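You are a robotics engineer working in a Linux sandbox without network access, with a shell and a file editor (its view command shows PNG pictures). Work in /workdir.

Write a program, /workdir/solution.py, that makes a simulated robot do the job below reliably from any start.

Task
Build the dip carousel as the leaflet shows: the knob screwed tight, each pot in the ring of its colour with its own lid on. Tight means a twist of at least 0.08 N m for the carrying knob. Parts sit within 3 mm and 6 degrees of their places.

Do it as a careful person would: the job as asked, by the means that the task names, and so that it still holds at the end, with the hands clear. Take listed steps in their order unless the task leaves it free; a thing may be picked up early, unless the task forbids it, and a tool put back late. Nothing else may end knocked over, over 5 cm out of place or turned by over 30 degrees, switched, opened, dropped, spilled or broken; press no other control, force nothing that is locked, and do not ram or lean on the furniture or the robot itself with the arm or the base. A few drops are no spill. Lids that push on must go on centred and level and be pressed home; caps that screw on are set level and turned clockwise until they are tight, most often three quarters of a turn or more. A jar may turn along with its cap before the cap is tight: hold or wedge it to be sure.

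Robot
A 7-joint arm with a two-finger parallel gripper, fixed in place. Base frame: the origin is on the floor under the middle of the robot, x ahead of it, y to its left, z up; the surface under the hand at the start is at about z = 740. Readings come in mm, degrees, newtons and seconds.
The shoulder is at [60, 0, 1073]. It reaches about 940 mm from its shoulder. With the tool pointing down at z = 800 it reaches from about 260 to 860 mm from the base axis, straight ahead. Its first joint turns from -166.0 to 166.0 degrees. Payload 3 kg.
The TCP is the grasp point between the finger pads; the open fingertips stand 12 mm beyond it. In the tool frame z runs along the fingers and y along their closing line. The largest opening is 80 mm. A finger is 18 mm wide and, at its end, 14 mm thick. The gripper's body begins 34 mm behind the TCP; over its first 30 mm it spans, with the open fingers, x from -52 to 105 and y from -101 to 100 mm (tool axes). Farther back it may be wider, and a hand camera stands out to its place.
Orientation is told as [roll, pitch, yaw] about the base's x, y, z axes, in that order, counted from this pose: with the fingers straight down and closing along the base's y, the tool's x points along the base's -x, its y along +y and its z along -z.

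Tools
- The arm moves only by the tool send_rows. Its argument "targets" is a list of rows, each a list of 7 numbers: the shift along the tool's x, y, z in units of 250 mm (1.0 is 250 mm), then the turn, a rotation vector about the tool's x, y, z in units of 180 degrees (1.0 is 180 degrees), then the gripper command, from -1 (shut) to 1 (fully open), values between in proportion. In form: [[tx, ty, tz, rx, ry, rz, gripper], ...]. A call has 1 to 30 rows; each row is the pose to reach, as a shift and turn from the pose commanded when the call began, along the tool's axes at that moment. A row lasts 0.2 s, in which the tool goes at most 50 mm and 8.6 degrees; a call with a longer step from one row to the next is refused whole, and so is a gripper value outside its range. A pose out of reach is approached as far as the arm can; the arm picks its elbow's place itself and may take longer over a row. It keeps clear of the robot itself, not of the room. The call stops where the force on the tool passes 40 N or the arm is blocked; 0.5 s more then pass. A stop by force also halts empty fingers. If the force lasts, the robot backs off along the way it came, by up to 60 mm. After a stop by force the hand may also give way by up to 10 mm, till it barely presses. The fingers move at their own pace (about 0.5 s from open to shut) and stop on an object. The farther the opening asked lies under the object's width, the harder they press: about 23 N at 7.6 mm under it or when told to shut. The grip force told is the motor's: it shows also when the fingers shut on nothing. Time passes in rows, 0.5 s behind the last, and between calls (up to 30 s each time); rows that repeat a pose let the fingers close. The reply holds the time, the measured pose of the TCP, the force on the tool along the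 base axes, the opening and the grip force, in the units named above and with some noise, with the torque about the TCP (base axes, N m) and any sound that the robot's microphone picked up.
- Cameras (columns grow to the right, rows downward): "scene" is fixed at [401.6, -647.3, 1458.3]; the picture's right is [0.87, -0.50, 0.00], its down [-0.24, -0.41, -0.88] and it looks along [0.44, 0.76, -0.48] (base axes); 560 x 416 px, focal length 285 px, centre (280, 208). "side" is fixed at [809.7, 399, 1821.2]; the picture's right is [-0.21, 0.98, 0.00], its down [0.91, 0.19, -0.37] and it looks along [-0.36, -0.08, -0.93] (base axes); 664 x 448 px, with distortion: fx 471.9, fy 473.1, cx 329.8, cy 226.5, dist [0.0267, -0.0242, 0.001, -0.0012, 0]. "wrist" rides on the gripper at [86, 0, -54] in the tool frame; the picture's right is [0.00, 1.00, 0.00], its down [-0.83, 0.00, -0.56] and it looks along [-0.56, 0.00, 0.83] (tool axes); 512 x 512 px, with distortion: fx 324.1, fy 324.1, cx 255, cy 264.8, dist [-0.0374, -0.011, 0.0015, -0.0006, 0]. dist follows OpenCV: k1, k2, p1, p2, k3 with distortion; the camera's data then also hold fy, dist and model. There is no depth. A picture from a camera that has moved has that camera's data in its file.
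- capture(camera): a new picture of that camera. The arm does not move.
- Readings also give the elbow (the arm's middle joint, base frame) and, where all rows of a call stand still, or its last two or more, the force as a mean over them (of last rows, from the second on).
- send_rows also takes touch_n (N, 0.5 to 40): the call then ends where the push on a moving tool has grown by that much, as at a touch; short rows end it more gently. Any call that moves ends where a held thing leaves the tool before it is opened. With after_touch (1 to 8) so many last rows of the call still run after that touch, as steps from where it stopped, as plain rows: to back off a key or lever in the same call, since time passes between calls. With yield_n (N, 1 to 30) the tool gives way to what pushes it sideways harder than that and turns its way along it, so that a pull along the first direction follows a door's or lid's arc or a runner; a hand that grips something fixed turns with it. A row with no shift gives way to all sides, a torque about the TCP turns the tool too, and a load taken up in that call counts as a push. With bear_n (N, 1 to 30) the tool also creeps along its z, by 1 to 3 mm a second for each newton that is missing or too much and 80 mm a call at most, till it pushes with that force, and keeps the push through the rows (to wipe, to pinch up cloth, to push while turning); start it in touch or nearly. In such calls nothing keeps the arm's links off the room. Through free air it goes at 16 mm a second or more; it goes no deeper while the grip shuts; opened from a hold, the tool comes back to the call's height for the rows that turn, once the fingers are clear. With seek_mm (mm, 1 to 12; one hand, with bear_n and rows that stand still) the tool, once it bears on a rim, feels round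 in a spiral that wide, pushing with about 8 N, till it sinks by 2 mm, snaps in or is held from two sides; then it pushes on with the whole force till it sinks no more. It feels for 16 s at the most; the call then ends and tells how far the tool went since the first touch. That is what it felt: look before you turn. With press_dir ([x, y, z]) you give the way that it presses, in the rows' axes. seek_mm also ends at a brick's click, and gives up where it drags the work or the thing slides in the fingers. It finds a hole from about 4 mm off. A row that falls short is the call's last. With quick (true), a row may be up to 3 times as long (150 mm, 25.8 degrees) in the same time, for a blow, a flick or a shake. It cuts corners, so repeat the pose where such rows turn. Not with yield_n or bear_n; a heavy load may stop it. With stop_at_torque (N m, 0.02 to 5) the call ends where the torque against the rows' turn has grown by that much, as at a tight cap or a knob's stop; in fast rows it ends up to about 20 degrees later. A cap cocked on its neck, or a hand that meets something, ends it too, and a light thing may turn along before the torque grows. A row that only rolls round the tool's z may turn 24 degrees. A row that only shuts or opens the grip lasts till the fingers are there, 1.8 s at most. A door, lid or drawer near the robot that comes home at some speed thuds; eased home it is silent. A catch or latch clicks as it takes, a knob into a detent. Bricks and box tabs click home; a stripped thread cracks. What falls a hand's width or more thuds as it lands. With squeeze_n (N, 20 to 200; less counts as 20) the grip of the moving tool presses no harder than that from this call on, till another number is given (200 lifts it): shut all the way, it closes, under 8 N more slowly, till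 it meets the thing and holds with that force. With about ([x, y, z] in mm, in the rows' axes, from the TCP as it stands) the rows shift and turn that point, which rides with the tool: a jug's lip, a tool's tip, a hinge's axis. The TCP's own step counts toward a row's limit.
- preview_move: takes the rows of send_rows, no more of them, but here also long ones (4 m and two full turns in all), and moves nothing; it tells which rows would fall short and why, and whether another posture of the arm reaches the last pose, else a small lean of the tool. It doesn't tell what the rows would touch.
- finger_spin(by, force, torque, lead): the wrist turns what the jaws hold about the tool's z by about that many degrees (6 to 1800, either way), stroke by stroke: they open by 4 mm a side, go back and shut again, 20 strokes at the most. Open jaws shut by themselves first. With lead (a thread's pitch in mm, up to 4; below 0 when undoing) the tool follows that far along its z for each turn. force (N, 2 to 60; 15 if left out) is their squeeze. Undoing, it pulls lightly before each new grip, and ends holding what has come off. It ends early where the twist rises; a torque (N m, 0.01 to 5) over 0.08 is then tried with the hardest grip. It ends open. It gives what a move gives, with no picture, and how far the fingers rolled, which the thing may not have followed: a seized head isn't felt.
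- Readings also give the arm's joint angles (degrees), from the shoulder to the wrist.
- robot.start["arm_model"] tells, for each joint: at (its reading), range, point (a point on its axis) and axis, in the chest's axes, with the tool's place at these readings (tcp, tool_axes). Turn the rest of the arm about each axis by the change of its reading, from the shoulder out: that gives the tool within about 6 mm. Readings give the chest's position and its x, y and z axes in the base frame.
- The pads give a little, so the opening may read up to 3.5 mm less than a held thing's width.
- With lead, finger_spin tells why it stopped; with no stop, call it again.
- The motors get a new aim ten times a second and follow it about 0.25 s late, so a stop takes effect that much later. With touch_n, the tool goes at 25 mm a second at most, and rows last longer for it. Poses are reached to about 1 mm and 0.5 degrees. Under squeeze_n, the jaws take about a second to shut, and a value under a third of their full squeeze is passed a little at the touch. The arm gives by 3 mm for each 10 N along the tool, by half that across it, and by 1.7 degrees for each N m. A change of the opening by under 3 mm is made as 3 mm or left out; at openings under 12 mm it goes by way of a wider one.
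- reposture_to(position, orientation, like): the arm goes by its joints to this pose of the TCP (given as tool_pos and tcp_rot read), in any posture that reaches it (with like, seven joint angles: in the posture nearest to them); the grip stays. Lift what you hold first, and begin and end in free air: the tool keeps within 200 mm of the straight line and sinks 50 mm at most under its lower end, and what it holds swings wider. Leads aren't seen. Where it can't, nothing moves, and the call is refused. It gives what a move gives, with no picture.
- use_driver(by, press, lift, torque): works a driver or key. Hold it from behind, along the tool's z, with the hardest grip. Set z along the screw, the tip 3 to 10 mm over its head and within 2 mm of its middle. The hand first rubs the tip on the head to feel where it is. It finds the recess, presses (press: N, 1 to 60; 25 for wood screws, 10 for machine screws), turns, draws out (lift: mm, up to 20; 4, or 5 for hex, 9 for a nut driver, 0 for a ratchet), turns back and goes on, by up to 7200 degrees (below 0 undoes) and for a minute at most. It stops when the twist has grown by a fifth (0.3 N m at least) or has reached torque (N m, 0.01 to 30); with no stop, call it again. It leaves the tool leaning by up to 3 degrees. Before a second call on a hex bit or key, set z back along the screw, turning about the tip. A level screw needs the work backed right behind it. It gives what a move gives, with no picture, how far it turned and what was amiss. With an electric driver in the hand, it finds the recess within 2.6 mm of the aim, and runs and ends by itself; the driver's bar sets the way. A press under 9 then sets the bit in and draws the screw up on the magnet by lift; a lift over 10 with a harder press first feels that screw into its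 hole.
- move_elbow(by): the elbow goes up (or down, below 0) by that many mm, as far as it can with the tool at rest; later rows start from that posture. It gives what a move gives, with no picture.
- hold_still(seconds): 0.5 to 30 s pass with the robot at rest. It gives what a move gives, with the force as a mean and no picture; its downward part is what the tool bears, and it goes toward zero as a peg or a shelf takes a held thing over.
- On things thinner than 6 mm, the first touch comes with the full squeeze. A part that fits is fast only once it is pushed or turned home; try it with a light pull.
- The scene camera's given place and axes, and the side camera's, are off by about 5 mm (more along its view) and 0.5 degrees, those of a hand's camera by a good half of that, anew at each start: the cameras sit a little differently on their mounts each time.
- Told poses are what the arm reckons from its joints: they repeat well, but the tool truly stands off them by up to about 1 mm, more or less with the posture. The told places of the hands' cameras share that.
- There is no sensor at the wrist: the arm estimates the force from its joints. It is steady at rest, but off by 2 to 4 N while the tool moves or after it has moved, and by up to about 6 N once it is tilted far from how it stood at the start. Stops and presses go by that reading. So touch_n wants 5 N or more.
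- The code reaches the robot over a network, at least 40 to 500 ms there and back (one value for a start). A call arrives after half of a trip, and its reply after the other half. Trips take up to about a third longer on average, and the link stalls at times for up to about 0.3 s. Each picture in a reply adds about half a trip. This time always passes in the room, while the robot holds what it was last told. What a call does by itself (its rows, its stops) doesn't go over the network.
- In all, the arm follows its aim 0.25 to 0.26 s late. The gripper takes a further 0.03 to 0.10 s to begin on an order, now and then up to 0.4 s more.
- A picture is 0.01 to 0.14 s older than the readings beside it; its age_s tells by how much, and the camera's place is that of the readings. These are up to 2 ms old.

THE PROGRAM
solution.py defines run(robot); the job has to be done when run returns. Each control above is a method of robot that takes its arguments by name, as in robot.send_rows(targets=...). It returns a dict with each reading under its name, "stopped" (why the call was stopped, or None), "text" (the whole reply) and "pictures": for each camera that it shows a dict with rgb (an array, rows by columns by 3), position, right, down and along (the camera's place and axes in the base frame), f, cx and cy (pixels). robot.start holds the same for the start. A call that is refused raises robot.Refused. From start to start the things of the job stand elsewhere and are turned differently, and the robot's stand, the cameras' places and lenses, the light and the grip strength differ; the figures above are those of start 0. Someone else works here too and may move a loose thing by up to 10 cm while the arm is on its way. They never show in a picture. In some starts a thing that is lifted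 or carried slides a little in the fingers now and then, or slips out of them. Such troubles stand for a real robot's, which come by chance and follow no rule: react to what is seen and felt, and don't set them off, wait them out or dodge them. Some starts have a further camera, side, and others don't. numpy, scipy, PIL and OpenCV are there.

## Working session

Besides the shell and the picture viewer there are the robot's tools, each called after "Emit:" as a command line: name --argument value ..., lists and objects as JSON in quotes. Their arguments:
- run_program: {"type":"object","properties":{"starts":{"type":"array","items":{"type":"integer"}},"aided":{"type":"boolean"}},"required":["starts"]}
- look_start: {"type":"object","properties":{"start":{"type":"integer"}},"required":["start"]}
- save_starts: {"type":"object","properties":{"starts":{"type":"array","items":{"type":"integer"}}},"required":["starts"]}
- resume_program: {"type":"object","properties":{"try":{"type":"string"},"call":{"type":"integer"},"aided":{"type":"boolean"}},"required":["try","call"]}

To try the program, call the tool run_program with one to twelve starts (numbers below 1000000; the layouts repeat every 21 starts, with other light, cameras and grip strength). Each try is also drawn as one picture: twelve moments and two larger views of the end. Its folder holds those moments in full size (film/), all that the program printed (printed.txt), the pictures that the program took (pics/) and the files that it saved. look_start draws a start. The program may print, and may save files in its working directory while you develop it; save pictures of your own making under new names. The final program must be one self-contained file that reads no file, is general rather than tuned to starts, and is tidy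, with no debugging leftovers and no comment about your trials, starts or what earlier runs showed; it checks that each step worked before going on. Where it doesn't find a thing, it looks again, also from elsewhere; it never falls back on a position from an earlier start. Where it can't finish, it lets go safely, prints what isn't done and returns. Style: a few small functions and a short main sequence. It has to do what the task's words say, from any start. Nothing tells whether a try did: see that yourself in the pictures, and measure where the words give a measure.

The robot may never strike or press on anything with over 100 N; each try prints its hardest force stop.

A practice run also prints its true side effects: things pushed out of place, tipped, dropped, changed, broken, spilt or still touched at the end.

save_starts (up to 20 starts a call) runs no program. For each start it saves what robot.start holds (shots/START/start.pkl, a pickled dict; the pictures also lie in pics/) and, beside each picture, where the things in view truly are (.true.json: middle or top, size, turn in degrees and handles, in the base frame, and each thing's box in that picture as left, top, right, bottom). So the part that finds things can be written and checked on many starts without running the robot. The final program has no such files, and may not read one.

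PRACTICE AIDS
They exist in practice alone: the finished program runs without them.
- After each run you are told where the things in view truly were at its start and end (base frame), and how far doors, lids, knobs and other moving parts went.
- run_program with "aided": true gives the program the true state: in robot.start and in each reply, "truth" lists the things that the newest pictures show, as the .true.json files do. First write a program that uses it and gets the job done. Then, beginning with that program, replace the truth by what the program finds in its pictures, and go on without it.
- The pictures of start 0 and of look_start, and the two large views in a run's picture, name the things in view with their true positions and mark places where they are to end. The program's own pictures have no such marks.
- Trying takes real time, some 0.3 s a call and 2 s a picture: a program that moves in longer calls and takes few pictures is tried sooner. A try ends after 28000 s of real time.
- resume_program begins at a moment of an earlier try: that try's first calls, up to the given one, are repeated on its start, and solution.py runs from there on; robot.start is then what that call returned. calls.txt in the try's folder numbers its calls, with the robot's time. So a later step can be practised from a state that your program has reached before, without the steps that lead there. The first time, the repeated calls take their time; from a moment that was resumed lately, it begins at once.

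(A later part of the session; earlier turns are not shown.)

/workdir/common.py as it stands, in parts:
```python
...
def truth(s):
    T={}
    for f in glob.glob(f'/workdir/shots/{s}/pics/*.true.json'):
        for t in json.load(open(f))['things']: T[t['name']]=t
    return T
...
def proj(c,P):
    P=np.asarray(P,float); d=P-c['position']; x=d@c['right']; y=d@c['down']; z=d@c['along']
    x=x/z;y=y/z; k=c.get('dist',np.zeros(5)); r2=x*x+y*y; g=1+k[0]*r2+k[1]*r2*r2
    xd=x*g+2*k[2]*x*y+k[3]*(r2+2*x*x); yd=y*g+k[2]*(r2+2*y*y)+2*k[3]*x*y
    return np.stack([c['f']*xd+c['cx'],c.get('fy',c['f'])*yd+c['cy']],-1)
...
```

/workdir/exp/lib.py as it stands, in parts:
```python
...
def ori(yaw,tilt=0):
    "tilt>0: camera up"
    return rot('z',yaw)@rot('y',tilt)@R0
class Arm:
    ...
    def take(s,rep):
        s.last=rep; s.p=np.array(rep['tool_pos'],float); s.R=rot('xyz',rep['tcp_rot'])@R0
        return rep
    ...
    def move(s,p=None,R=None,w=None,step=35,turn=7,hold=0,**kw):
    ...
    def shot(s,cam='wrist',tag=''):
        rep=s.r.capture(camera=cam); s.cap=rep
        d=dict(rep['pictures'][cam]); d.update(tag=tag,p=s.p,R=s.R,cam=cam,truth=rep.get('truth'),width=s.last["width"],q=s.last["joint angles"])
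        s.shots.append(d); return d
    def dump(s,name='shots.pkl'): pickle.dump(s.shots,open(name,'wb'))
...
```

Emit:
run_program --starts '[0]' --aided true

```text
start 0: the program ran to its end; ended at 122 s after 100 calls; force stops 0; side effects: none; picture: runs/005_start0/film.png
truly, at the start (base frame, mm): bearing ring middle [461.0, 718.0, 747.0], turned 106.0 degrees; carousel turntable middle [638.0, 666.0, 753.0], turned 82.0 degrees; spacer tube middle [627.0, 436.0, 765.0], turned 101.0 degrees; garnish dish middle [438.0, 562.0, 747.0], turned 57.0 degrees; red dip pot middle [782.0, -21.0, 762.0], turned 76.0 degrees; red pot lid middle [480.0, 118.0, 755.0], turned 78.0 degrees; yellow dip pot middle [522.0, -61.0, 762.0], turned 58.0 degrees; yellow pot lid middle [647.0, 49.0, 755.0], turned 150.0 degrees; green dip pot middle [595.0, 154.0, 762.0], turned 167.0 degrees; green pot lid middle [391.0, 113.0, 755.0], turned 72.0 degrees; blue dip pot middle [413.0, -38.0, 762.0], turned 48.0 degrees; blue pot lid middle [512.0, 439.0, 755.0], turned -18.0 degrees; purple dip pot middle [595.0, -133.0, 762.0], turned 91.0 degrees; purple pot lid middle [604.0, -39.0, 755.0], turned -94.0 degrees; carrying knob middle [424.0, 337.0, 756.0], turned 152.0 degrees; marble carousel foot middle [600.0, 290.0, 806.0], turned -90.0 degrees
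truly, at the end (base frame, mm): bearing ring middle [461.0, 718.0, 747.0], turned 106.0 degrees; carousel turntable middle [638.0, 666.0, 753.0], turned 82.0 degrees; spacer tube middle [627.0, 436.0, 765.0], turned 101.0 degrees; garnish dish middle [438.0, 562.0, 747.0], turned 57.0 degrees; red dip pot middle [782.0, -21.0, 762.0], turned 76.0 degrees; red pot lid middle [439.0, 34.0, 755.0], turned 86.0 degrees; yellow dip pot middle [522.0, -61.0, 762.0], turned 58.0 degrees; yellow pot lid middle [647.0, 49.0, 755.0], turned 150.0 degrees; green dip pot middle [595.0, 154.0, 762.0], turned 167.0 degrees; green pot lid middle [391.0, 113.0, 755.0], turned 72.0 degrees; blue dip pot middle [413.0, -38.0, 762.0], turned 48.0 degrees; blue pot lid middle [512.0, 439.0, 755.0], turned -18.0 degrees; purple dip pot middle [595.0, -133.0, 762.0], turned 91.0 degrees; purple pot lid middle [604.0, -39.0, 755.0], turned -94.0 degrees; carrying knob middle [424.0, 337.0, 756.0], turned 152.0 degrees; marble carousel foot middle [600.0, 290.0, 806.0], turned -90.0 degrees
marble carousel foot [ 0.1 -0.4 -0.1] None
marble carousel foot [-0.2 -0.4  0.1] None
marble carousel foot [-0.2 -0.3 -0.4] None
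green dip pot [-0.3 -0.4 -0.3] None
green dip pot [ 0.2 -0.4 -0.3] None
green dip pot [ 0.3 -0.3 -0.7] None
red pot lid [-1.2  0.2  0.2] None
red pot lid [-1.1 -1.3 -0.9] None
red pot lid [ 0.5 -0.1  0.1] None
carrying knob [ 0.2 -0.9 -0.3] None
carrying knob [ 0.3 -0.2 -0.4] None
carrying knob [ 0.1  0.  -0.2] None
carrying knob [-0.6  0.7  0.2] None
spacer tube [ 0.2 -0.1  0.4] None
spacer tube [-17.9  -2.9 109. ] None
spacer tube [-0.4 -0.1 -0.7] None
garnish dish [ 0.   0.  -0.2] None
garnish dish [-0.1  0.3 -0.3] None
garnish dish [0.3 0.5 0. ] None
bearing ring [ 0.   0.3 -0.2] None
bearing ring [-32.3 -20.5 112.6] None
bearing ring [-15.3 -25.8 110.6] None
carousel turntable [ 0.4  0.1 -1.1] None
carousel turntable [-36.4  -5.6  36.2] None
carousel turntable [-0.6  0.3  0.3] None
```

```bash
cd /workdir; python3 -c "
import pickle,cv2,numpy as np
S=pickle.load(open('runs/005_start0/shots.pkl','rb'))
im=[s['rgb'][:,:,::-1][110:410,105:405].copy() for s in S]
for i,m in enumerate(im): cv2.putText(m,str(i),(5,20),0,.7,(0,0,255),2)
cv2.imwrite('v/a.png',np.vstack([np.hstack(im[i:i+5]) for i in range(0,25,5)]))
"
```

```text
(no output)
```

View /workdir/v/a.png

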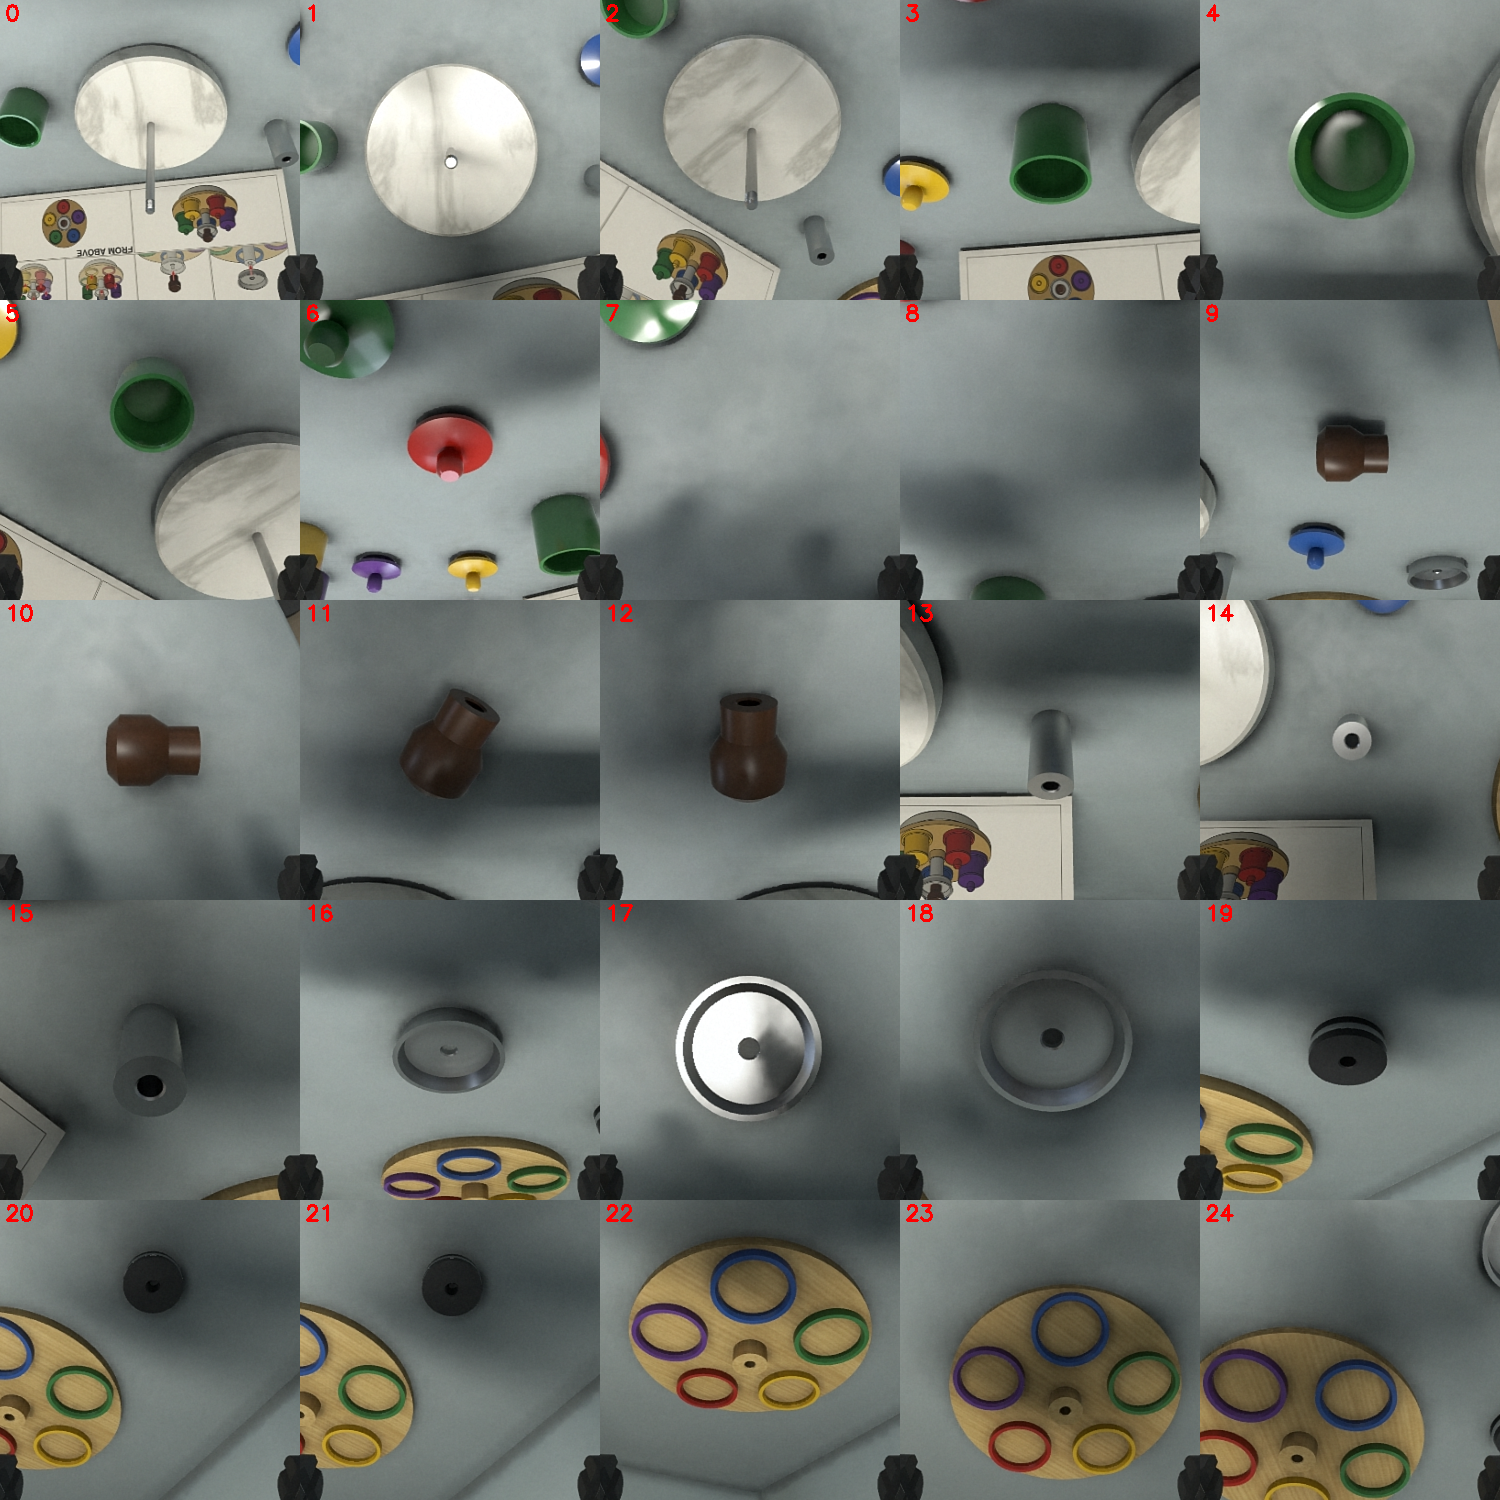

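```bash
cd /workdir; cat > geo.py <<'E'
from common import *
from scipy.optimize import least_squares
from scipy.spatial.transform import Rotation as Rot
from scipy.ndimage import map_coordinates
def corrected(c,cal):
    R=c['R']; A=np.stack([c['right'],c['down'],c['along']],1)
    A=R@Rot.from_rotvec(cal[3:6],degrees=True).as_matrix()@R.T@A
    d=dict(c); d.update(position=c['position']+R@cal[:3],right=A[:,0],down=A[:,1],along=A[:,2]); return d
def inside(prof,r,z):
    prof=np.asarray(prof,float); res=np.zeros(r.shape,bool)
    for (r0,z0),(r1,z1) in zip(prof,np.roll(prof,-1,0)):
        if z0!=z1: res^=((z0>z)!=(z1>z))&(r<r0+(z-z0)*(r1-r0)/(z1-z0))
    return res
def samples(prof,use,C,n=60,sil=True):
    "returns list of (i,j,t,phi) samples visible from C (part frame)"
    out=[]; prof=np.asarray(prof,float)
    for i in use:
        m=int(np.clip(prof[i,0]*3,16,n))
        for ph in np.arange(m)*2*np.pi/m: out.append((i,i,0,ph))
    rho=np.hypot(*C[:2]); pc=np.arctan2(C[1],C[0])
    if sil:
      for i in range(len(prof)-1):
        (r0,z0),(r1,z1)=prof[i],prof[i+1]
        if z1-z0<3: continue
        cs=(r0+(r1-r0)/(z1-z0)*(C[2]-z0))/rho
        if abs(cs)<1:
            m=int((z1-z0)/2.5)+1
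            for sg in (1,-1):
                for t in (np.arange(m)+.5)/m: out.append((i,i+1,t,pc+sg*np.arccos(cs)))
    S=np.array(out); P,_=points(prof,S)
    d=C-P; d/=np.linalg.norm(d,axis=1)[:,None]
    Q=P[:,None]+d[:,None]*np.geomspace(.7,120,40)[None,:,None]
    r=np.hypot(Q[...,0],Q[...,1])
    hid=(inside(prof,r+.15,Q[...,2])&inside(prof,np.abs(r-.15),Q[...,2])).any(1)
    return S[~hid]
def points(prof,S):
    prof=np.asarray(prof,float); i=S[:,0].astype(int); j=S[:,1].astype(int); t=S[:,2:3]; ph=S[:,3]
    rz=prof[i]*(1-t)+prof[j]*t; e=np.stack([np.cos(ph),np.sin(ph),0*ph],1)
    P=e*rz[:,:1]; P[:,2]=rz[:,1]
    dd=prof[j]-prof[i]; T=e*dd[:,:1]; T[:,2]=dd[:,1]
    T[i==j]=np.stack([-e[:,1],e[:,0],0*ph],1)[i==j]
    return P,T/np.linalg.norm(T,axis=1)[:,None]
def edges(c,uv,nrm,w):
    if 'L' not in c: c['L']=cv2.GaussianBlur(np.log(c['rgb'].astype(np.float32)+15),(0,0),.7)
    s=np.arange(-w-1,w+1.01,.5); q=(uv[:,None]+nrm[:,None]*s[None,:,None]).astype(np.float32)
    I=cv2.remap(c['L'],q[...,0],q[...,1],cv2.INTER_LINEAR)
    g=np.linalg.norm(I[:,2:]-I[:,:-2],axis=2); s=s[1:-1]
    pk=(g[:,1:-1]>=g[:,2:])&(g[:,1:-1]>g[:,:-2])
    sc=pk*np.minimum(g[:,1:-1],.25)*np.exp(-.5*(s[1:-1]/w)**2*2)
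    k=sc.argmax(1)+1; a=np.arange(len(k)); g0,g1,g2=g[a,k-1],g[a,k],g[a,k+1]
    off=s[k]+.25*(g0-g2)/np.minimum(g0-2*g1+g2,-1e-6)
    return off,np.minimum(g1/.12,1)*(sc.max(1)>.015)
E
cat > geo1.py <<'E'
from geo import *
S=pickle.load(open('runs/005_start0/shots.pkl','rb'))
T=truth(0)
par=dict(fh=18,fc=2,fr=80,rr=4,rt=132,rc=1,pr=24,pi=21,pf=4,ph=44,lp=20,l0=6,l1=9,l2=15,lk=7,lk2=5,l3=27,lr=25,lt=30,kn=11,k1=14,k2=23,k3=33,k4=10,kh=4.5,kr=16,kl=39,sr=13,sh=4.75,sz=50,dr=33,di=30,df=3,dh=5,dz=14,br=22,bh=5,bz=14,tr=104,tz=10,hr=14,hz=26,hh=5,ro=30,ri=26,rz=17,rR=70,rph=0)
def models(p):
    p=type('o',(),p); M={}
    M['marble carousel foot']=([(0,0),(p.fr,0),(p.fr,p.fh-p.fc),(p.fr-p.fc,p.fh),(p.rr,p.fh),(p.rr,p.rt-p.rc),(p.rr-p.rc,p.rt),(0,p.rt)],[2,3,4,5])
    M['green dip pot']=([(0,0),(p.pr,0),(p.pr,p.ph),(p.pi,p.ph),(p.pi,p.pf),(0,p.pf)],[1,2,3,4])
    M['red pot lid']=([(0,0),(p.lp,0),(p.lp,p.l0),(p.lr,p.l0),(p.lr,p.l1),(p.lk,p.l2),(p.lk,p.l3),(p.lk2,p.lt),(0,p.lt)],[3,4,5,6,7])
    M['carrying knob']=([(p.kh,0),(p.kn,0),(p.kn,p.k1),(p.kr,p.k2),(p.kr,p.k3),(p.k4,p.kl),(0,p.kl),(0,20),(p.kh,20)],[0,1,2,5])
    M['spacer tube']=([(p.sh,0),(p.sr,0),(p.sr,p.sz),(p.sh,p.sz)],[1,2,3])
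    M['garnish dish']=([(p.dh,0),(p.dr,0),(p.dr,p.dz),(p.di,p.dz),(p.di,p.df),(p.dh,p.df)],[2,3,4,5])
    M['bearing ring']=([(p.bh,0),(p.br,0),(p.br,p.bz),(p.bh,p.bz)],[2,3])
    M['carousel turntable']=([(p.hh,0),(p.tr,0),(p.tr,p.tz),(p.hr,p.tz),(p.hr,p.hz),(p.hh,p.hz)],[2,3,4,5])
    for k in range(5): M[f'ring{k}']=([(p.ri,p.tz),(p.ro,p.tz),(p.ro,p.rz),(p.ri,p.rz)],[0,1,2,3])
    for n in ('yellow','purple','blue','green'): M[n+' pot lid']=M['red pot lid']
    return M
def pose(n,p):
    if n.startswith('ring'):
        a=np.radians(82+72*int(n[4])+p['rph']); o,R=pose('carousel turntable',p); return o+p['rR']*np.array([np.cos(a),np.sin(a),0]),R
    o=np.array([p[n+'x'],p[n+'y'],740.])
    if 'knob' in n:
        a=np.radians(p['ka']); z=np.array([np.cos(a),np.sin(a),0]); R=np.stack([np.cross([0,0,1],z),[0,0,1],z],1); o[2]=756; return o-z*19.5,R
    return o,np.eye(3)
for n in models(par):
    if n in T: par[n+'x'],par[n+'y']=T[n]['centre'][:2]
par['ka']=-28
for i in range(6): par[f'c{i}']=0
obs=[(i,s['tag']) for i,s in enumerate(S) if i not in (7,8)]+[(i,f'ring{k}') for i in (22,23,24) for k in range(5)]+[(6,'yellow pot lid'),(6,'purple pot lid'),(3,'yellow pot lid'),(9,'blue pot lid'),(6,'green pot lid'),(3,'marble carousel foot'),(4,'marble carousel foot'),(0,'green dip pot'),(6,'green dip pot')]
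def cam(i,p): return corrected(S[i],np.array([p[f'c{k}'] for k in range(6)]))
def draw(p,idx,name,z=3,sz=300):
    M=models(p); out=[]
    for i,n in idx:
        c=cam(i,p); o,R=pose(n,p); sm=samples(*M[n],R.T@(c['position']-o),200); uv=proj(c,points(M[n][0],sm)[0]@R.T+o)
        m=(uv.min(0)+uv.max(0))/2; zz=sz/((uv.max(0)-uv.min(0)).max()+16)
        A=np.array([[zz,0,sz/2-zz*m[0]],[0,zz,sz/2-zz*m[1]]]); im=cv2.warpAffine(S[i]['rgb'][:,:,::-1].copy(),A,(sz,sz),flags=cv2.INTER_CUBIC)
        im=(np.clip(im/np.percentile(im,99),0,1)**.7*255).astype(np.uint8)
        for q in uv@A[:,:2].T+A[:,2]: cv2.circle(im,tuple(np.round(q*8).astype(int)),7,(255,0,255),-1,cv2.LINE_AA,3)
        out.append(im)
    cv2.imwrite(name,np.vstack([np.hstack(out[i:i+4]) for i in range(0,len(out),4)]))
def fit(p,free,w):
    M=models(p); D=[]
    for i,n in obs:
        c=cam(i,p); o,R=pose(n,p); sm=samples(*M[n],R.T@(c['position']-o)); P,Tn=points(M[n][0],sm)
        uv=proj(c,P@R.T+o); t=proj(c,(P+.1*Tn)@R.T+o)-uv; t/=np.linalg.norm(t,axis=1)[:,None]; nr=t[:,::-1]*[1,-1]
        off,wt=edges(S[i],uv,nr,w); wt*=((uv>5)&(uv<505)).all(1); D.append((i,n,sm,uv+nr*off[:,None],nr,wt))
    x0=np.array([p[k] for k in free],float)
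    def res(x):
        q={**p,**dict(zip(free,x))}; M=models(q); r=[]; cs={}
        for i,n,sm,e,nr,wt in D:
            o,R=pose(n,q)
            if i not in cs: cs[i]=cam(i,q)
            r.append(wt*((proj(cs[i],points(M[n][0],sm)[0]@R.T+o)-e)*nr).sum(1))
        return np.concatenate(r+[(x-x0)*.3])
    s=least_squares(res,x0,loss='cauchy',f_scale=w/4,max_nfev=8); print(w,np.median(np.abs(s.fun)))
    return {**p,**dict(zip(free,s.x))}
if __name__=='__main__':
    pos=[k for k in par if len(k)>4]+[f'c{i}' for i in range(6)]+['ka','rph']
    for w in (8,5,4): par=fit(par,pos,w)
    for w in (4,3,3,2,2): par=fit(par,list(par),w)
    print({k:round(float(v),1) for k,v in par.items()}); pickle.dump(par,open('par.pkl','wb'))
    draw(par,[(0,'marble carousel foot'),(3,'green dip pot'),(6,'red pot lid'),(6,'yellow pot lid'),(10,'carrying knob'),(11,'carrying knob'),(13,'spacer tube'),(16,'garnish dish'),(17,'garnish dish'),(19,'bearing ring'),(22,'carousel turntable'),(22,'ring2')],'v/a.png',sz=350)
E
time python3 geo1.py
```

```text
8 0.9902160210225035
5 0.6102186213525925
4 0.5112466536988147
4 0.40001614435395993
3 0.3190290455348325
3 0.3180462100322126
2 0.23800206318708414
2 0.23135499686020078
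{'fh': 22.2, 'fc': -0.0, 'fr': 79.9, 'rr': 3.9, 'rt': 131.5, 'rc': 1.5, 'pr': 24.1, 'pi': 21.7, 'pf': -1.6, 'ph': 43.2, 'lp': 20.0, 'l0': 4.9, 'l1': 8.0, 'l2': 13.3, 'lk': 7.1, 'lk2': 5.0, 'l3': 25.5, 'lr': 25.1, 'lt': 28.2, 'kn': 10.7, 'k1': 13.2, 'k2': 21.7, 'k3': 34.1, 'k4': 10.1, 'kh': 4.8, 'kr': 15.5, 'kl': 39.0, 'sr': 12.9, 'sh': 4.4, 'sz': 49.3, 'dr': 33.0, 'di': 29.8, 'df': 2.1, 'dh': 5.0, 'dz': 13.1, 'br': 21.8, 'bh': 4.7, 'bz': 13.3, 'tr': 103.5, 'tz': 9.5, 'hr': 14.9, 'hz': 25.1, 'hh': 4.4, 'ro': 31.2, 'ri': 26.6, 'rz': 16.4, 'rR': 69.5, 'rph': 1.0, 'marble carousel footx': 600.3, 'marble carousel footy': 290.2, 'green dip potx': 595.5, 'green dip poty': 154.5, 'red pot lidx': 481.0, 'red pot lidy': 117.0, 'carrying knobx': 423.9, 'carrying knoby': 337.1, 'spacer tubex': 627.7, 'spacer tubey': 436.2, 'garnish dishx': 438.2, 'garnish dishy': 561.7, 'bearing ringx': 461.7, 'bearing ringy': 717.8, 'carousel turntablex': 638.3, 'carousel turntabley': 665.6, 'yellow pot lidx': 649.6, 'yellow pot lidy': 48.1, 'purple pot lidx': 606.4, 'purple pot lidy': -40.7, 'blue pot lidx': 513.5, 'blue pot lidy': 440.2, 'green pot lidx': 391.8, 'green pot lidy': 111.5, 'ka': -28.3, 'c0': -3.5, 'c1': -0.5, 'c2': 4.2, 'c3': 0.2, 'c4': 0.2, 'c5': -0.4}
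real	0m29.977s
user	0m37.652s
sys	0m0.288s
```

View /workdir/v/a.png

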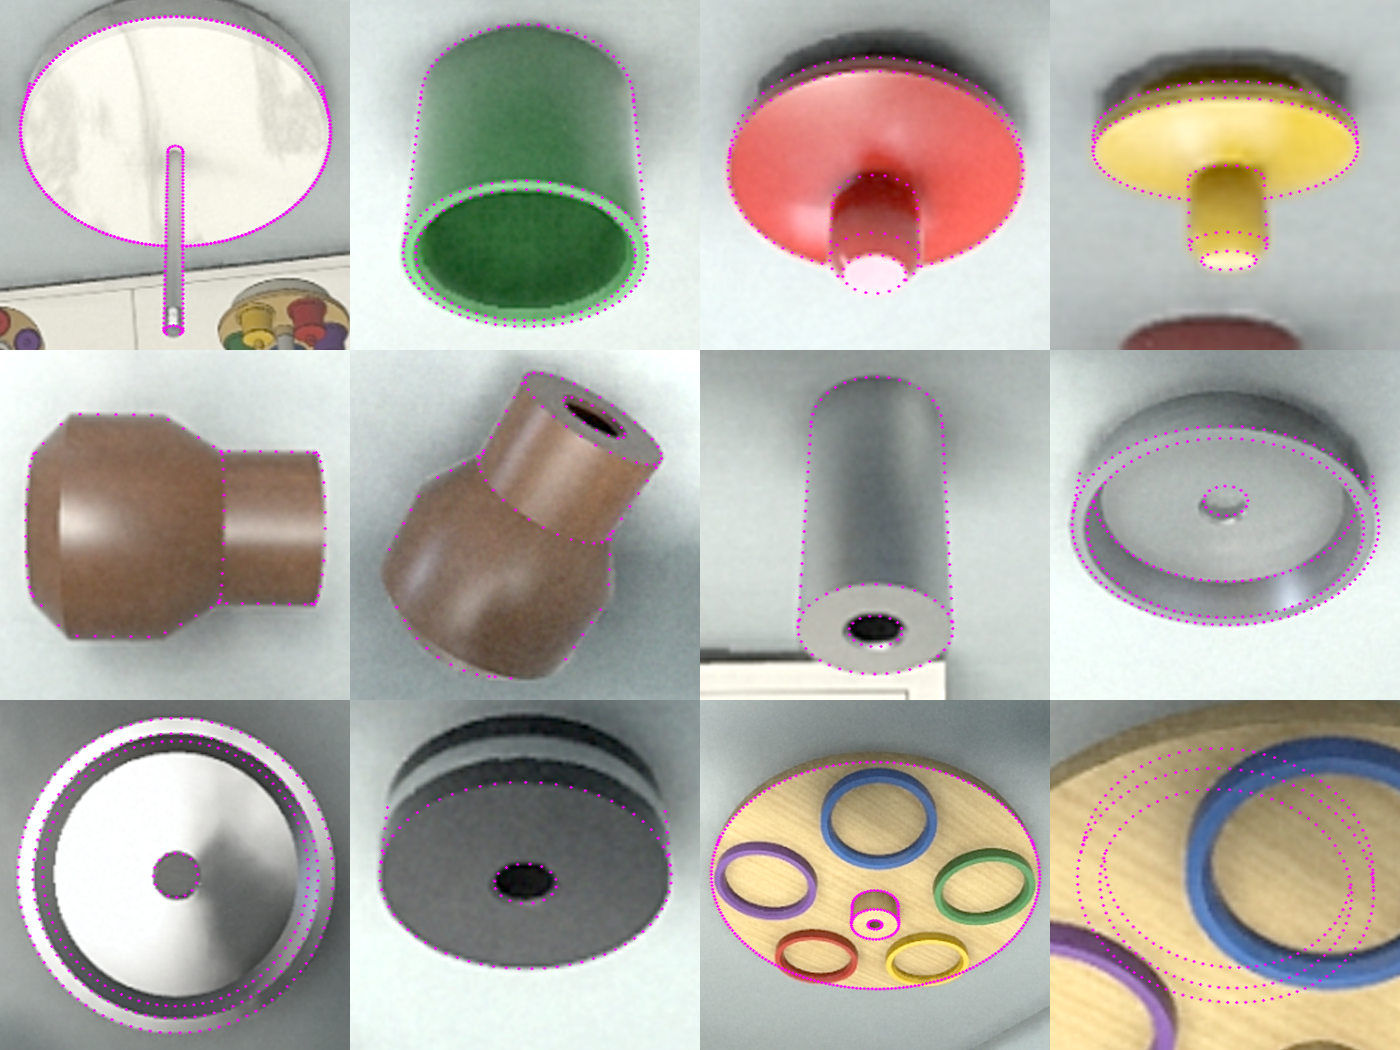

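```bash
cd /workdir; python3 - <<'E'
s=open('geo1.py').read()
s=s.replace("(p.di,p.df),(p.dh,p.df)],[2,3,4,5])","(p.di2,p.df),(p.dh,p.df)],[1,2,3,4,5])").replace("rph=0)","rph=18,di2=27,z0=0)").replace("fh=18,fc=2","fh=24,fc=2").replace("740.])","740.+p['z0']])").replace("o[2]=756","o[2]+=16")
s=s.replace("(0,p.rt)],[2,3,4,5])","(0,p.rt)],[1,2,3,4,5])").replace("(p.hh,p.hz)],[2,3,4,5])","(p.hh,p.hz)],[1,2,3,4,5])").replace("(p.bh,p.bz)],[2,3])","(p.bh,p.bz)],[1,2,3])")
s=s.replace("+['ka','rph']","+['ka','rph','z0']").replace("fit(par,list(par),w)","fit(par,[k for k in par if k not in ('ph','sz','dz','bz','hz','rt')],w)").replace("hr=14","hr=15").replace("l0=6,l1=9,l2=15","l0=6,l1=9,l2=14").replace("k1=14,k2=23,k3=33","k1=13,k2=22,k3=34")
s=s[:s.index("    draw(par,")]+"    draw(par,[(0,'marble carousel foot'),(2,'marble carousel foot'),(16,'garnish dish'),(22,'ring2'),(24,'ring1'),(23,'ring4'),(22,'carousel turntable'),(6,'red pot lid')],'v/a.png',sz=350)\n"
open('geo1.py','w').write(s)
E
python3 geo1.py | tail -2
```

```text
2 0.24124519470646785
{'fh': 25.8, 'fc': 2.9, 'fr': 80.0, 'rr': 4.0, 'rt': 132.0, 'rc': 1.4, 'pr': 24.1, 'pi': 21.7, 'pf': -6.6, 'ph': 44.0, 'lp': 20.0, 'l0': 6.0, 'l1': 9.1, 'l2': 14.4, 'lk': 7.1, 'lk2': 5.0, 'l3': 26.5, 'lr': 25.0, 'lt': 29.2, 'kn': 10.8, 'k1': 13.2, 'k2': 22.1, 'k3': 34.3, 'k4': 10.1, 'kh': 4.8, 'kr': 15.7, 'kl': 39.1, 'sr': 12.9, 'sh': 4.4, 'sz': 50.0, 'dr': 32.9, 'di': 29.8, 'df': 4.4, 'dh': 5.2, 'dz': 14.0, 'br': 21.8, 'bh': 4.6, 'bz': 14.0, 'tr': 103.5, 'tz': 10.0, 'hr': 14.9, 'hz': 26.0, 'hh': 4.4, 'ro': 28.9, 'ri': 24.9, 'rz': 17.5, 'rR': 70.9, 'rph': 17.7, 'di2': 27.1, 'z0': -0.7, 'marble carousel footx': 600.3, 'marble carousel footy': 290.2, 'green dip potx': 595.4, 'green dip poty': 154.4, 'red pot lidx': 480.6, 'red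 pot lidy': 117.2, 'carrying knobx': 424.0, 'carrying knoby': 337.1, 'spacer tubex': 627.7, 'spacer tubey': 436.1, 'garnish dishx': 438.2, 'garnish dishy': 561.5, 'bearing ringx': 461.8, 'bearing ringy': 717.7, 'carousel turntablex': 638.4, 'carousel turntabley': 665.4, 'yellow pot lidx': 649.0, 'yellow pot lidy': 48.4, 'purple pot lidx': 605.7, 'purple pot lidy': -40.2, 'blue pot lidx': 513.2, 'blue pot lidy': 439.5, 'green pot lidx': 391.6, 'green pot lidy': 111.8, 'ka': -28.2, 'c0': -3.3, 'c1': -0.7, 'c2': 4.2, 'c3': 0.2, 'c4': 0.1, 'c5': -0.4}
```

View /workdir/v/a.png

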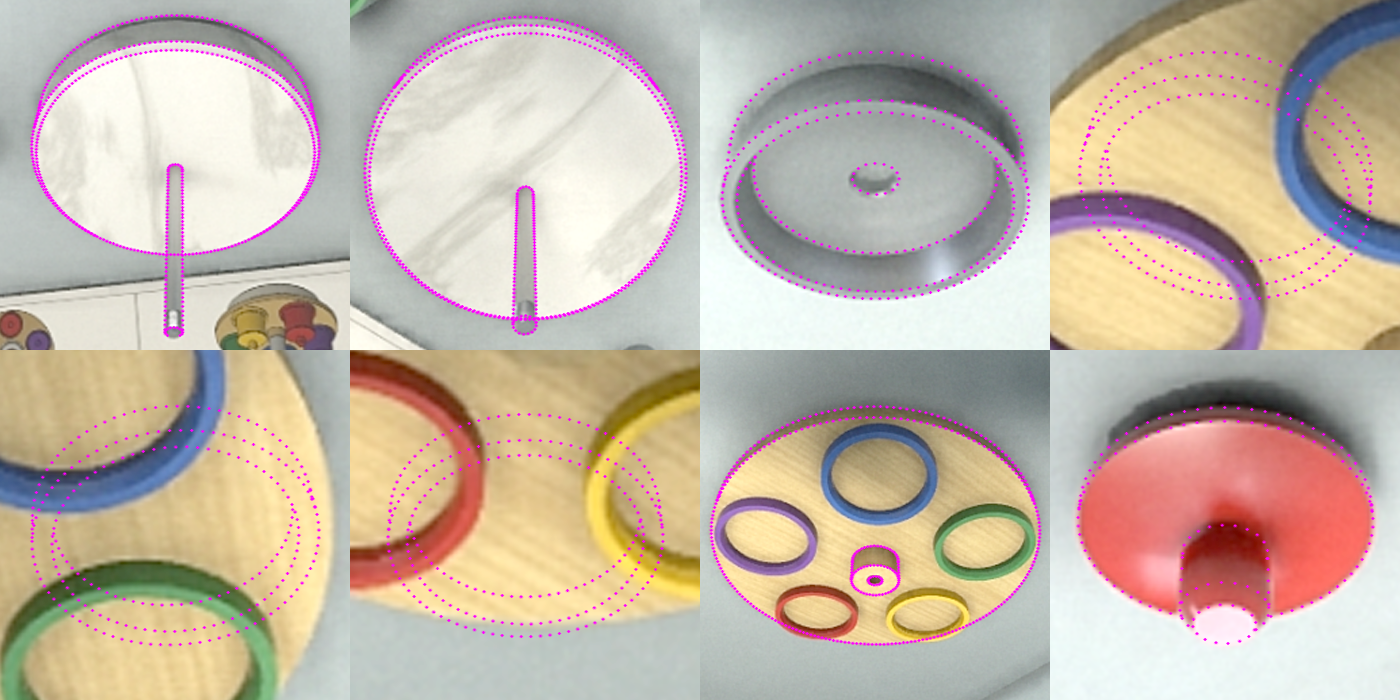

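```bash
cd /workdir; sed -i 's/rph=18/rph=-18,dr0=30/; s/(p.dh,0),(p.dr,0),(p.dr,p.dz)/(p.dh,0),(p.dr0,0),(p.dr,p.dz)/; s/fh=24,fc=2/fh=26,fc=3/' geo1.py; python3 geo1.py | tail -1 | cut -c1-700
```

```text
{'fh': 26.0, 'fc': 2.9, 'fr': 79.9, 'rr': 3.9, 'rt': 132.0, 'rc': 1.2, 'pr': 24.1, 'pi': 21.7, 'pf': -0.7, 'ph': 44.0, 'lp': 20.0, 'l0': 6.1, 'l1': 9.2, 'l2': 14.4, 'lk': 7.0, 'lk2': 5.0, 'l3': 26.8, 'lr': 25.0, 'lt': 29.3, 'kn': 10.8, 'k1': 13.2, 'k2': 22.1, 'k3': 34.3, 'k4': 10.1, 'kh': 4.8, 'kr': 15.7, 'kl': 39.1, 'sr': 12.9, 'sh': 4.4, 'sz': 50.0, 'dr': 32.9, 'di': 29.8, 'df': 4.3, 'dh': 5.2, 'dz': 14.0, 'br': 21.8, 'bh': 4.6, 'bz': 14.0, 'tr': 103.6, 'tz': 9.1, 'hr': 14.8, 'hz': 26.0, 'hh': 4.3, 'ro': 30.3, 'ri': 26.5, 'rz': 16.9, 'rR': 69.8, 'rph': -17.8, 'dr0': 29.6, 'di2': 27.2, 'z0': -0.8, 'marble carousel footx': 600.4, 'marble carousel footy': 290.0, 'green dip potx': 595.4, 'gree
```

View /workdir/v/a.png

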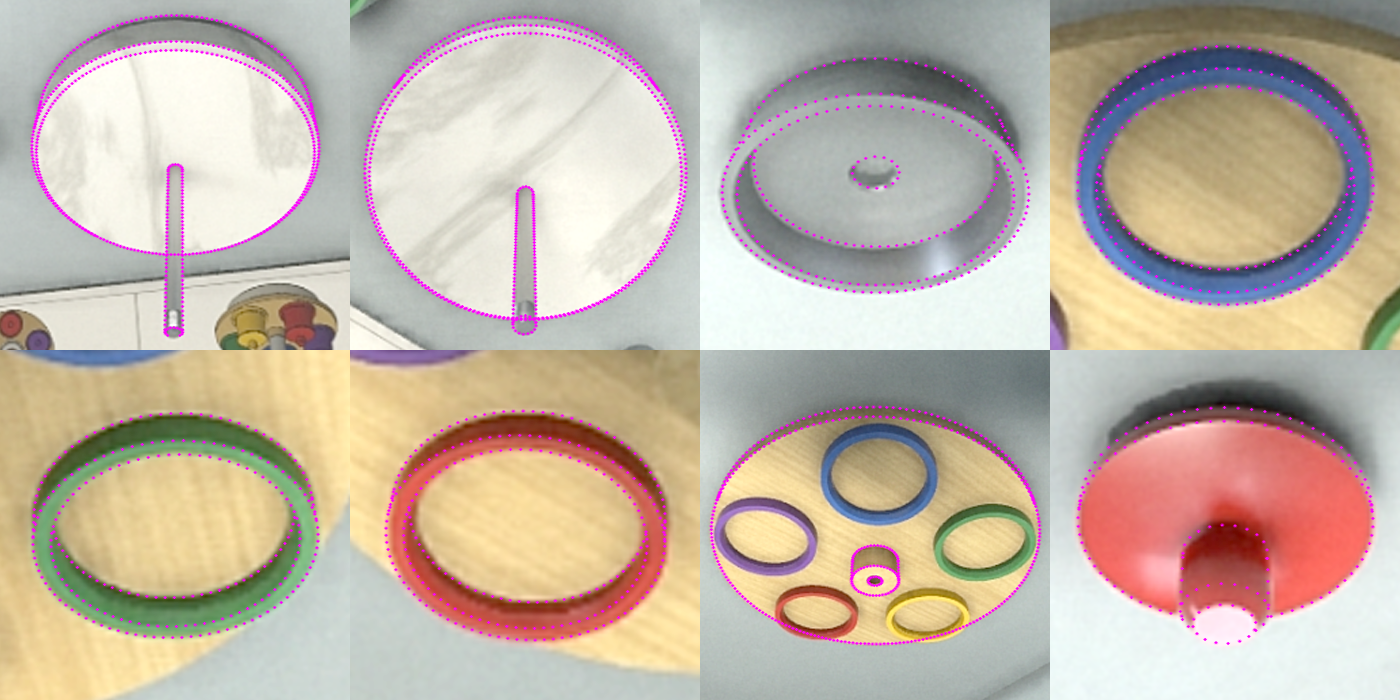

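```bash
cd /workdir; cat > exp/lib2.py <<'E'
def az(p): return np.degrees(np.arctan2(p[1],p[0]-60))
class Arm2(Arm):
    def __init__(s,robot):
        super().__init__(robot); s.yaw=0; s.tilt=0
    def go(s,p,yaw=None,tilt=None,w=None,fix=True,**kw):
        yaw=s.yaw if yaw is None else yaw; tilt=s.tilt if tilt is None else tilt
        if w is not None: s.g=w/40-1
        p=np.array(p,float); p0=s.p.copy(); y0,t0=s.yaw,s.tilt
        n=max(1,int(np.ceil(max(np.linalg.norm(p-p0)/kw.pop('step',30),np.hypot(yaw-y0,tilt-t0)/6))))
        W=[(p0+(p-p0)*k/n,ori(y0+(yaw-y0)*k/n,t0+(tilt-t0)*k/n)) for k in range(1,n+1)]
        for i in range(0,n,24):
            rows=[[*(s.R.T@(q-s.p)/250),*(Rot.from_matrix(s.R.T@R).as_rotvec()/np.pi),s.g] for q,R in W[i:i+24]]
            s.take(s.r.send_rows(targets=[[float(x) for x in r] for r in rows],**kw))
            if s.last['stopped']: break
        s.yaw,s.tilt=yaw,tilt
        if fix and not s.last['stopped'] and not kw:
            e=[np.round(s.p-p,1)]
            for _ in range(2):
                if np.linalg.norm(s.p-p)>.4: s.move(p,ori(yaw,tilt)); e.append(np.round(s.p-p,1))
            s.err=e
        return s.last
    def grip(s,w,**kw):
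        s.g=w/40-1
        s.take(s.r.send_rows(targets=[[0,0,0,0,0,0,s.g]]*3,**kw))
    def b(s,tag):
        l=s.last; extra=[x for x in l['text'].split('\n') if x.split(':')[0] not in ('time','tool_pos','tcp_rot','contact_force','ft_torque','width','finger_force','joint angles','elbow','chest position','chest axes',"joints allow a turn about the tool's z of")]
        print(tag,l['tool_pos'],l['tcp_rot'],'F',l['contact_force'],'w',l['width'],l['finger_force'],extra)
    def up(s,z=935): s.go([s.p[0],s.p[1],z],fix=False)
    def truth(s):
        T={}
        for cam in ('side','scene'):
            for t in s.r.capture(camera=cam)['truth']: T[t['name']]=t
        return T
E
cat > exp/e3.py <<'E'
def run(robot):
    a=Arm2(robot); F=np.array([650.,290])
    def pick(name,h,w,dy=0,tilt=0):
        c=np.array(a.truth()[name]['centre']); yaw=az(c)+dy
        a.up(); a.go([*c[:2],935],yaw,tilt,w=w); c=np.array(a.truth()[name]['centre']); a.go([*c[:2],740+h+40]); a.shot(tag='pre '+name); a.go([*c[:2],740+h]); print(a.err); a.grip(0); a.b('grip '+name); a.up(); a.b('lift'); a.shot(tag='held '+name)
    def onrod(name,h,low,w,yaw=25):
        a.go([*F,935],yaw); a.go([*F,872+h+4]); print(a.err); a.shot(tag='over '+name); a.go([*F,low],touch_n=8,step=4); a.b('down')
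        if a.p[2]>low+2 and a.p[2]>872+h-4:
            a.take(robot.send_rows(targets=[[0,0,0,0,0,0,-1]]*2,bear_n=8,seek_mm=4)); a.b('seek'); a.go([*a.p[:2],low],touch_n=8,step=4); a.b('down')
        if w: a.grip(w); a.b('open'); a.up(); a.shot(tag='done '+name); print(a.truth().get(name))
    pick('bearing ring',14,60); onrod('bearing ring',14,842,60)
    pick('carousel turntable',23,50,tilt=-8); onrod('carousel turntable',23,842,50)
    pick('spacer tube',45,45,dy=0); onrod('spacer tube',45,849,45)
    pick('garnish dish',14,80); onrod('garnish dish',14,868,80)
    pick('carrying knob',30,50,dy=-30); onrod('carrying knob',30,885,0)
    print(a.truth().get('carrying knob')); a.shot(tag='knob on')
    a.dump()
E
cat exp/lib.py exp/lib2.py exp/e3.py > solution.py; python3 -c "
from common import *
for s in (11,32):
  for n,t in truth(s).items(): print(n,t['centre'],end='; ')
  print()"
```

```text
bearing ring [467.0, 420.0, 747.0]; carousel turntable [654.0, 538.0, 753.0]; spacer tube [433.0, 527.0, 765.0]; garnish dish [461.0, 626.0, 747.0]; red dip pot [811.0, -75.0, 762.0]; red pot lid [710.0, -43.0, 755.0]; yellow dip pot [765.0, 58.0, 762.0]; yellow pot lid [484.0, 299.0, 755.0]; green dip pot [732.0, 134.0, 762.0]; green pot lid [445.0, 200.0, 755.0]; blue dip pot [575.0, 132.0, 762.0]; blue pot lid [460.0, 18.0, 755.0]; purple dip pot [649.0, 128.0, 762.0]; purple pot lid [587.0, 19.0, 755.0]; carrying knob [460.0, 365.0, 759.0]; wheel knob [585.0, -170.0, 751.0]; 
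bearing ring [467.0, 420.0, 747.0]; carousel turntable [654.0, 538.0, 753.0]; spacer tube [433.0, 527.0, 765.0]; garnish dish [461.0, 626.0, 747.0]; red dip pot [811.0, -75.0, 762.0]; red pot lid [710.0, -43.0, 755.0]; yellow dip pot [765.0, 58.0, 762.0]; yellow pot lid [484.0, 299.0, 755.0]; green dip pot [732.0, 134.0, 762.0]; green pot lid [445.0, 200.0, 755.0]; blue dip pot [575.0, 132.0, 762.0]; blue pot lid [460.0, 18.0, 755.0]; purple dip pot [649.0, 128.0, 762.0]; purple pot lid [587.0, 19.0, 755.0]; carrying knob [460.0, 365.0, 759.0]; 
```

Emit:
run_program --starts '[11]' --aided true

```text
start 11: the program ran to its end; ended at 132 s after 149 calls; force stops 0; side effects: dc knob is still touched; picture: runs/006_start11/film.png
truly, at the start (base frame, mm): bearing ring middle [467.0, 420.0, 747.0], turned -175.0 degrees; carousel turntable middle [654.0, 538.0, 753.0], turned -51.0 degrees; spacer tube middle [433.0, 527.0, 765.0], turned 150.0 degrees; garnish dish middle [461.0, 626.0, 747.0], turned -94.0 degrees; red dip pot middle [811.0, -75.0, 762.0], turned 46.0 degrees; red pot lid middle [710.0, -43.0, 755.0], turned -164.0 degrees; yellow dip pot middle [765.0, 58.0, 762.0], turned 171.0 degrees; yellow pot lid middle [484.0, 299.0, 755.0], turned -72.0 degrees; green dip pot middle [732.0, 134.0, 762.0], turned 172.0 degrees; green pot lid middle [445.0, 200.0, 755.0], turned -66.0 degrees; blue dip pot middle [575.0, 132.0, 762.0], turned -115.0 degrees; blue pot lid middle [460.0, 18.0, 755.0], turned -50.0 degrees; purple dip pot middle [649.0, 128.0, 762.0], turned 87.0 degrees; purple pot lid middle [587.0, 19.0, 755.0], turned -26.0 degrees; carrying knob middle [460.0, 365.0, 759.0], turned -90.0 degrees; wheel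 knob middle [585.0, -170.0, 751.0], turned -90.0 degrees
truly, at the end (base frame, mm): carousel turntable middle [650.0, 290.0, 793.0], turned -68.0 degrees; spacer tube middle [649.0, 290.0, 831.0], turned 121.0 degrees; garnish dish middle [649.0, 290.0, 863.0], turned -127.0 degrees; red dip pot middle [811.0, -75.0, 762.0], turned 46.0 degrees; red pot lid middle [710.0, -43.0, 755.0], turned -164.0 degrees; yellow dip pot middle [765.0, 58.0, 762.0], turned 171.0 degrees; yellow pot lid middle [484.0, 299.0, 755.0], turned -72.0 degrees; green dip pot middle [732.0, 134.0, 762.0], turned 172.0 degrees; green pot lid middle [445.0, 200.0, 755.0], turned -66.0 degrees; blue dip pot middle [575.0, 132.0, 762.0], turned -115.0 degrees; blue pot lid middle [460.0, 18.0, 755.0], turned -50.0 degrees; purple dip pot middle [649.0, 128.0, 762.0], turned 87.0 degrees; purple pot lid middle [587.0, 19.0, 755.0], turned -26.0 degrees; carrying knob middle [650.0, 290.0, 889.0], turned -79.0 degrees; marble carousel foot middle [650.0, 290.0, 806.0], turned -90.0 degrees; carousel leaflet middle [921.0, 313.0, 873.0], turned -87.0 degrees
ray([-0.3,  0.5,  0.6]), array([-0.1, -0.3, -0.4]), array([ 0.2, -0.2, -0.3])]
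down [650.5, 290.3, 851.1] [0.1, 0.4, 25.0] F [0.3, -0.5, 0.1] w 25.4 44.0 ["stopped in row 18: the force on the tool changed by as much as was asked; the commanded pose now lies on the row's line, as far along as the tool got"]
open [650.1, 290.3, 850.9] [0.1, 0.4, 25.0] F [1.8, 0.4, -0.6] w 45.2 0.2 ['mean force: [1.46, 0.19, -0.48]']
{'name': 'spacer tube', 'centre': [649.0, 290.0, 831.0], 'size': [26.0, 25.0, 50.0], 'yaw': 121.0, 'tilt': 0, 'foot_top_z': [806.0, 856.0]}
[array([0.5, 0.7, 0.4]), array([-0.9, -0.4, -0.1]), array([0.1, 0.1, 0. ])]
grip garnish dish [461.8, 625.8, 754.6] [0.2, 0.1, 57.4] F [2.5, 1.3, -1.8] w 64.4 44.0 ['mean force: [1.75, 1.26, -1.83]']
lift [460.8, 625.2, 934.5] [-0.2, -0.2, 57.3] F [2.3, 0.5, -2.4] w 64.4 44.0 []
[array([-0.3,  0.8, -0.3]), array([ 0.6,  0.2, -0.8]), array([ 0.1, -0.7,  0.4])]
down [649.6, 290.2, 870.3] [0.1, -0.2, 24.8] F [3.0, 0.3, 1.6] w 64.4 43.9 []
open [649.6, 290.2, 868.4] [0.1, -0.2, 24.8] F [1.6, -0.3, 0.3] w 80.0 0.1 ['mean force: [1.84, -0.1, 0.38]']
{'name': 'garnish dish', 'centre': [649.0, 290.0, 863.0], 'size': [66.0, 66.0, 14.0], 'yaw': -127.0, 'tilt': 0, 'foot_top_z': [856.0, 870.0]}
[array([ 1. ,  0.2, -0.1]), array([-0.9, -0.3, -0.2]), array([0.5, 0.2, 0.2])]
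grip carrying knob [460.6, 365.0, 770.2] [0.3, -0.1, 12.5] F [1.7, 0.1, -0.4] w 30.0 44.1 ['mean force: [1.69, 0.06, -0.47]']
lift [460.5, 365.8, 934.5] [-0.1, 0.3, 12.4] F [1.8, 1.3, -3.5] w 30.0 44.1 []
[array([-0.1,  0.3,  1. ]), array([-0.3,  0. , -0.9]), array([-0.2,  0.1,  0.3])]
down [650.5, 289.8, 899.4] [0.2, 0.3, 25.0] F [0.4, 0.9, 0.0] w 30.0 44.0 ["stopped in row 4: the force on the tool changed by as much as was asked; the commanded pose now lies on the row's line, as far along as the tool got"]
seek [650.5, 289.9, 899.3] [0.1, -0.4, 25.1] F [2.9, 1.3, -0.4] w 30.0 43.8 ['mean force: [0.05, 0.24, 6.55]', 'the tool went since the first touch: [-0.1, 0.1, -0.1]', 'stopped in row 2: it sank and bears again, or is held from two sides; the commanded pose is now the measured one']
down [650.5, 290.0, 899.3] [0.0, -0.2, 25.1] F [1.5, -0.1, -0.3] w 30.0 43.5 ["stopped in row 3: the force on the tool changed by as much as was asked; the commanded pose now lies on the row's line, as far along as the tool got"]
{'name': 'carrying knob', 'centre': [650.0, 290.0, 889.0], 'size': [32.0, 32.0, 39.0], 'yaw': -79.0, 'tilt': 0, 'foot_top_z': [869.0, 908.0]}
```

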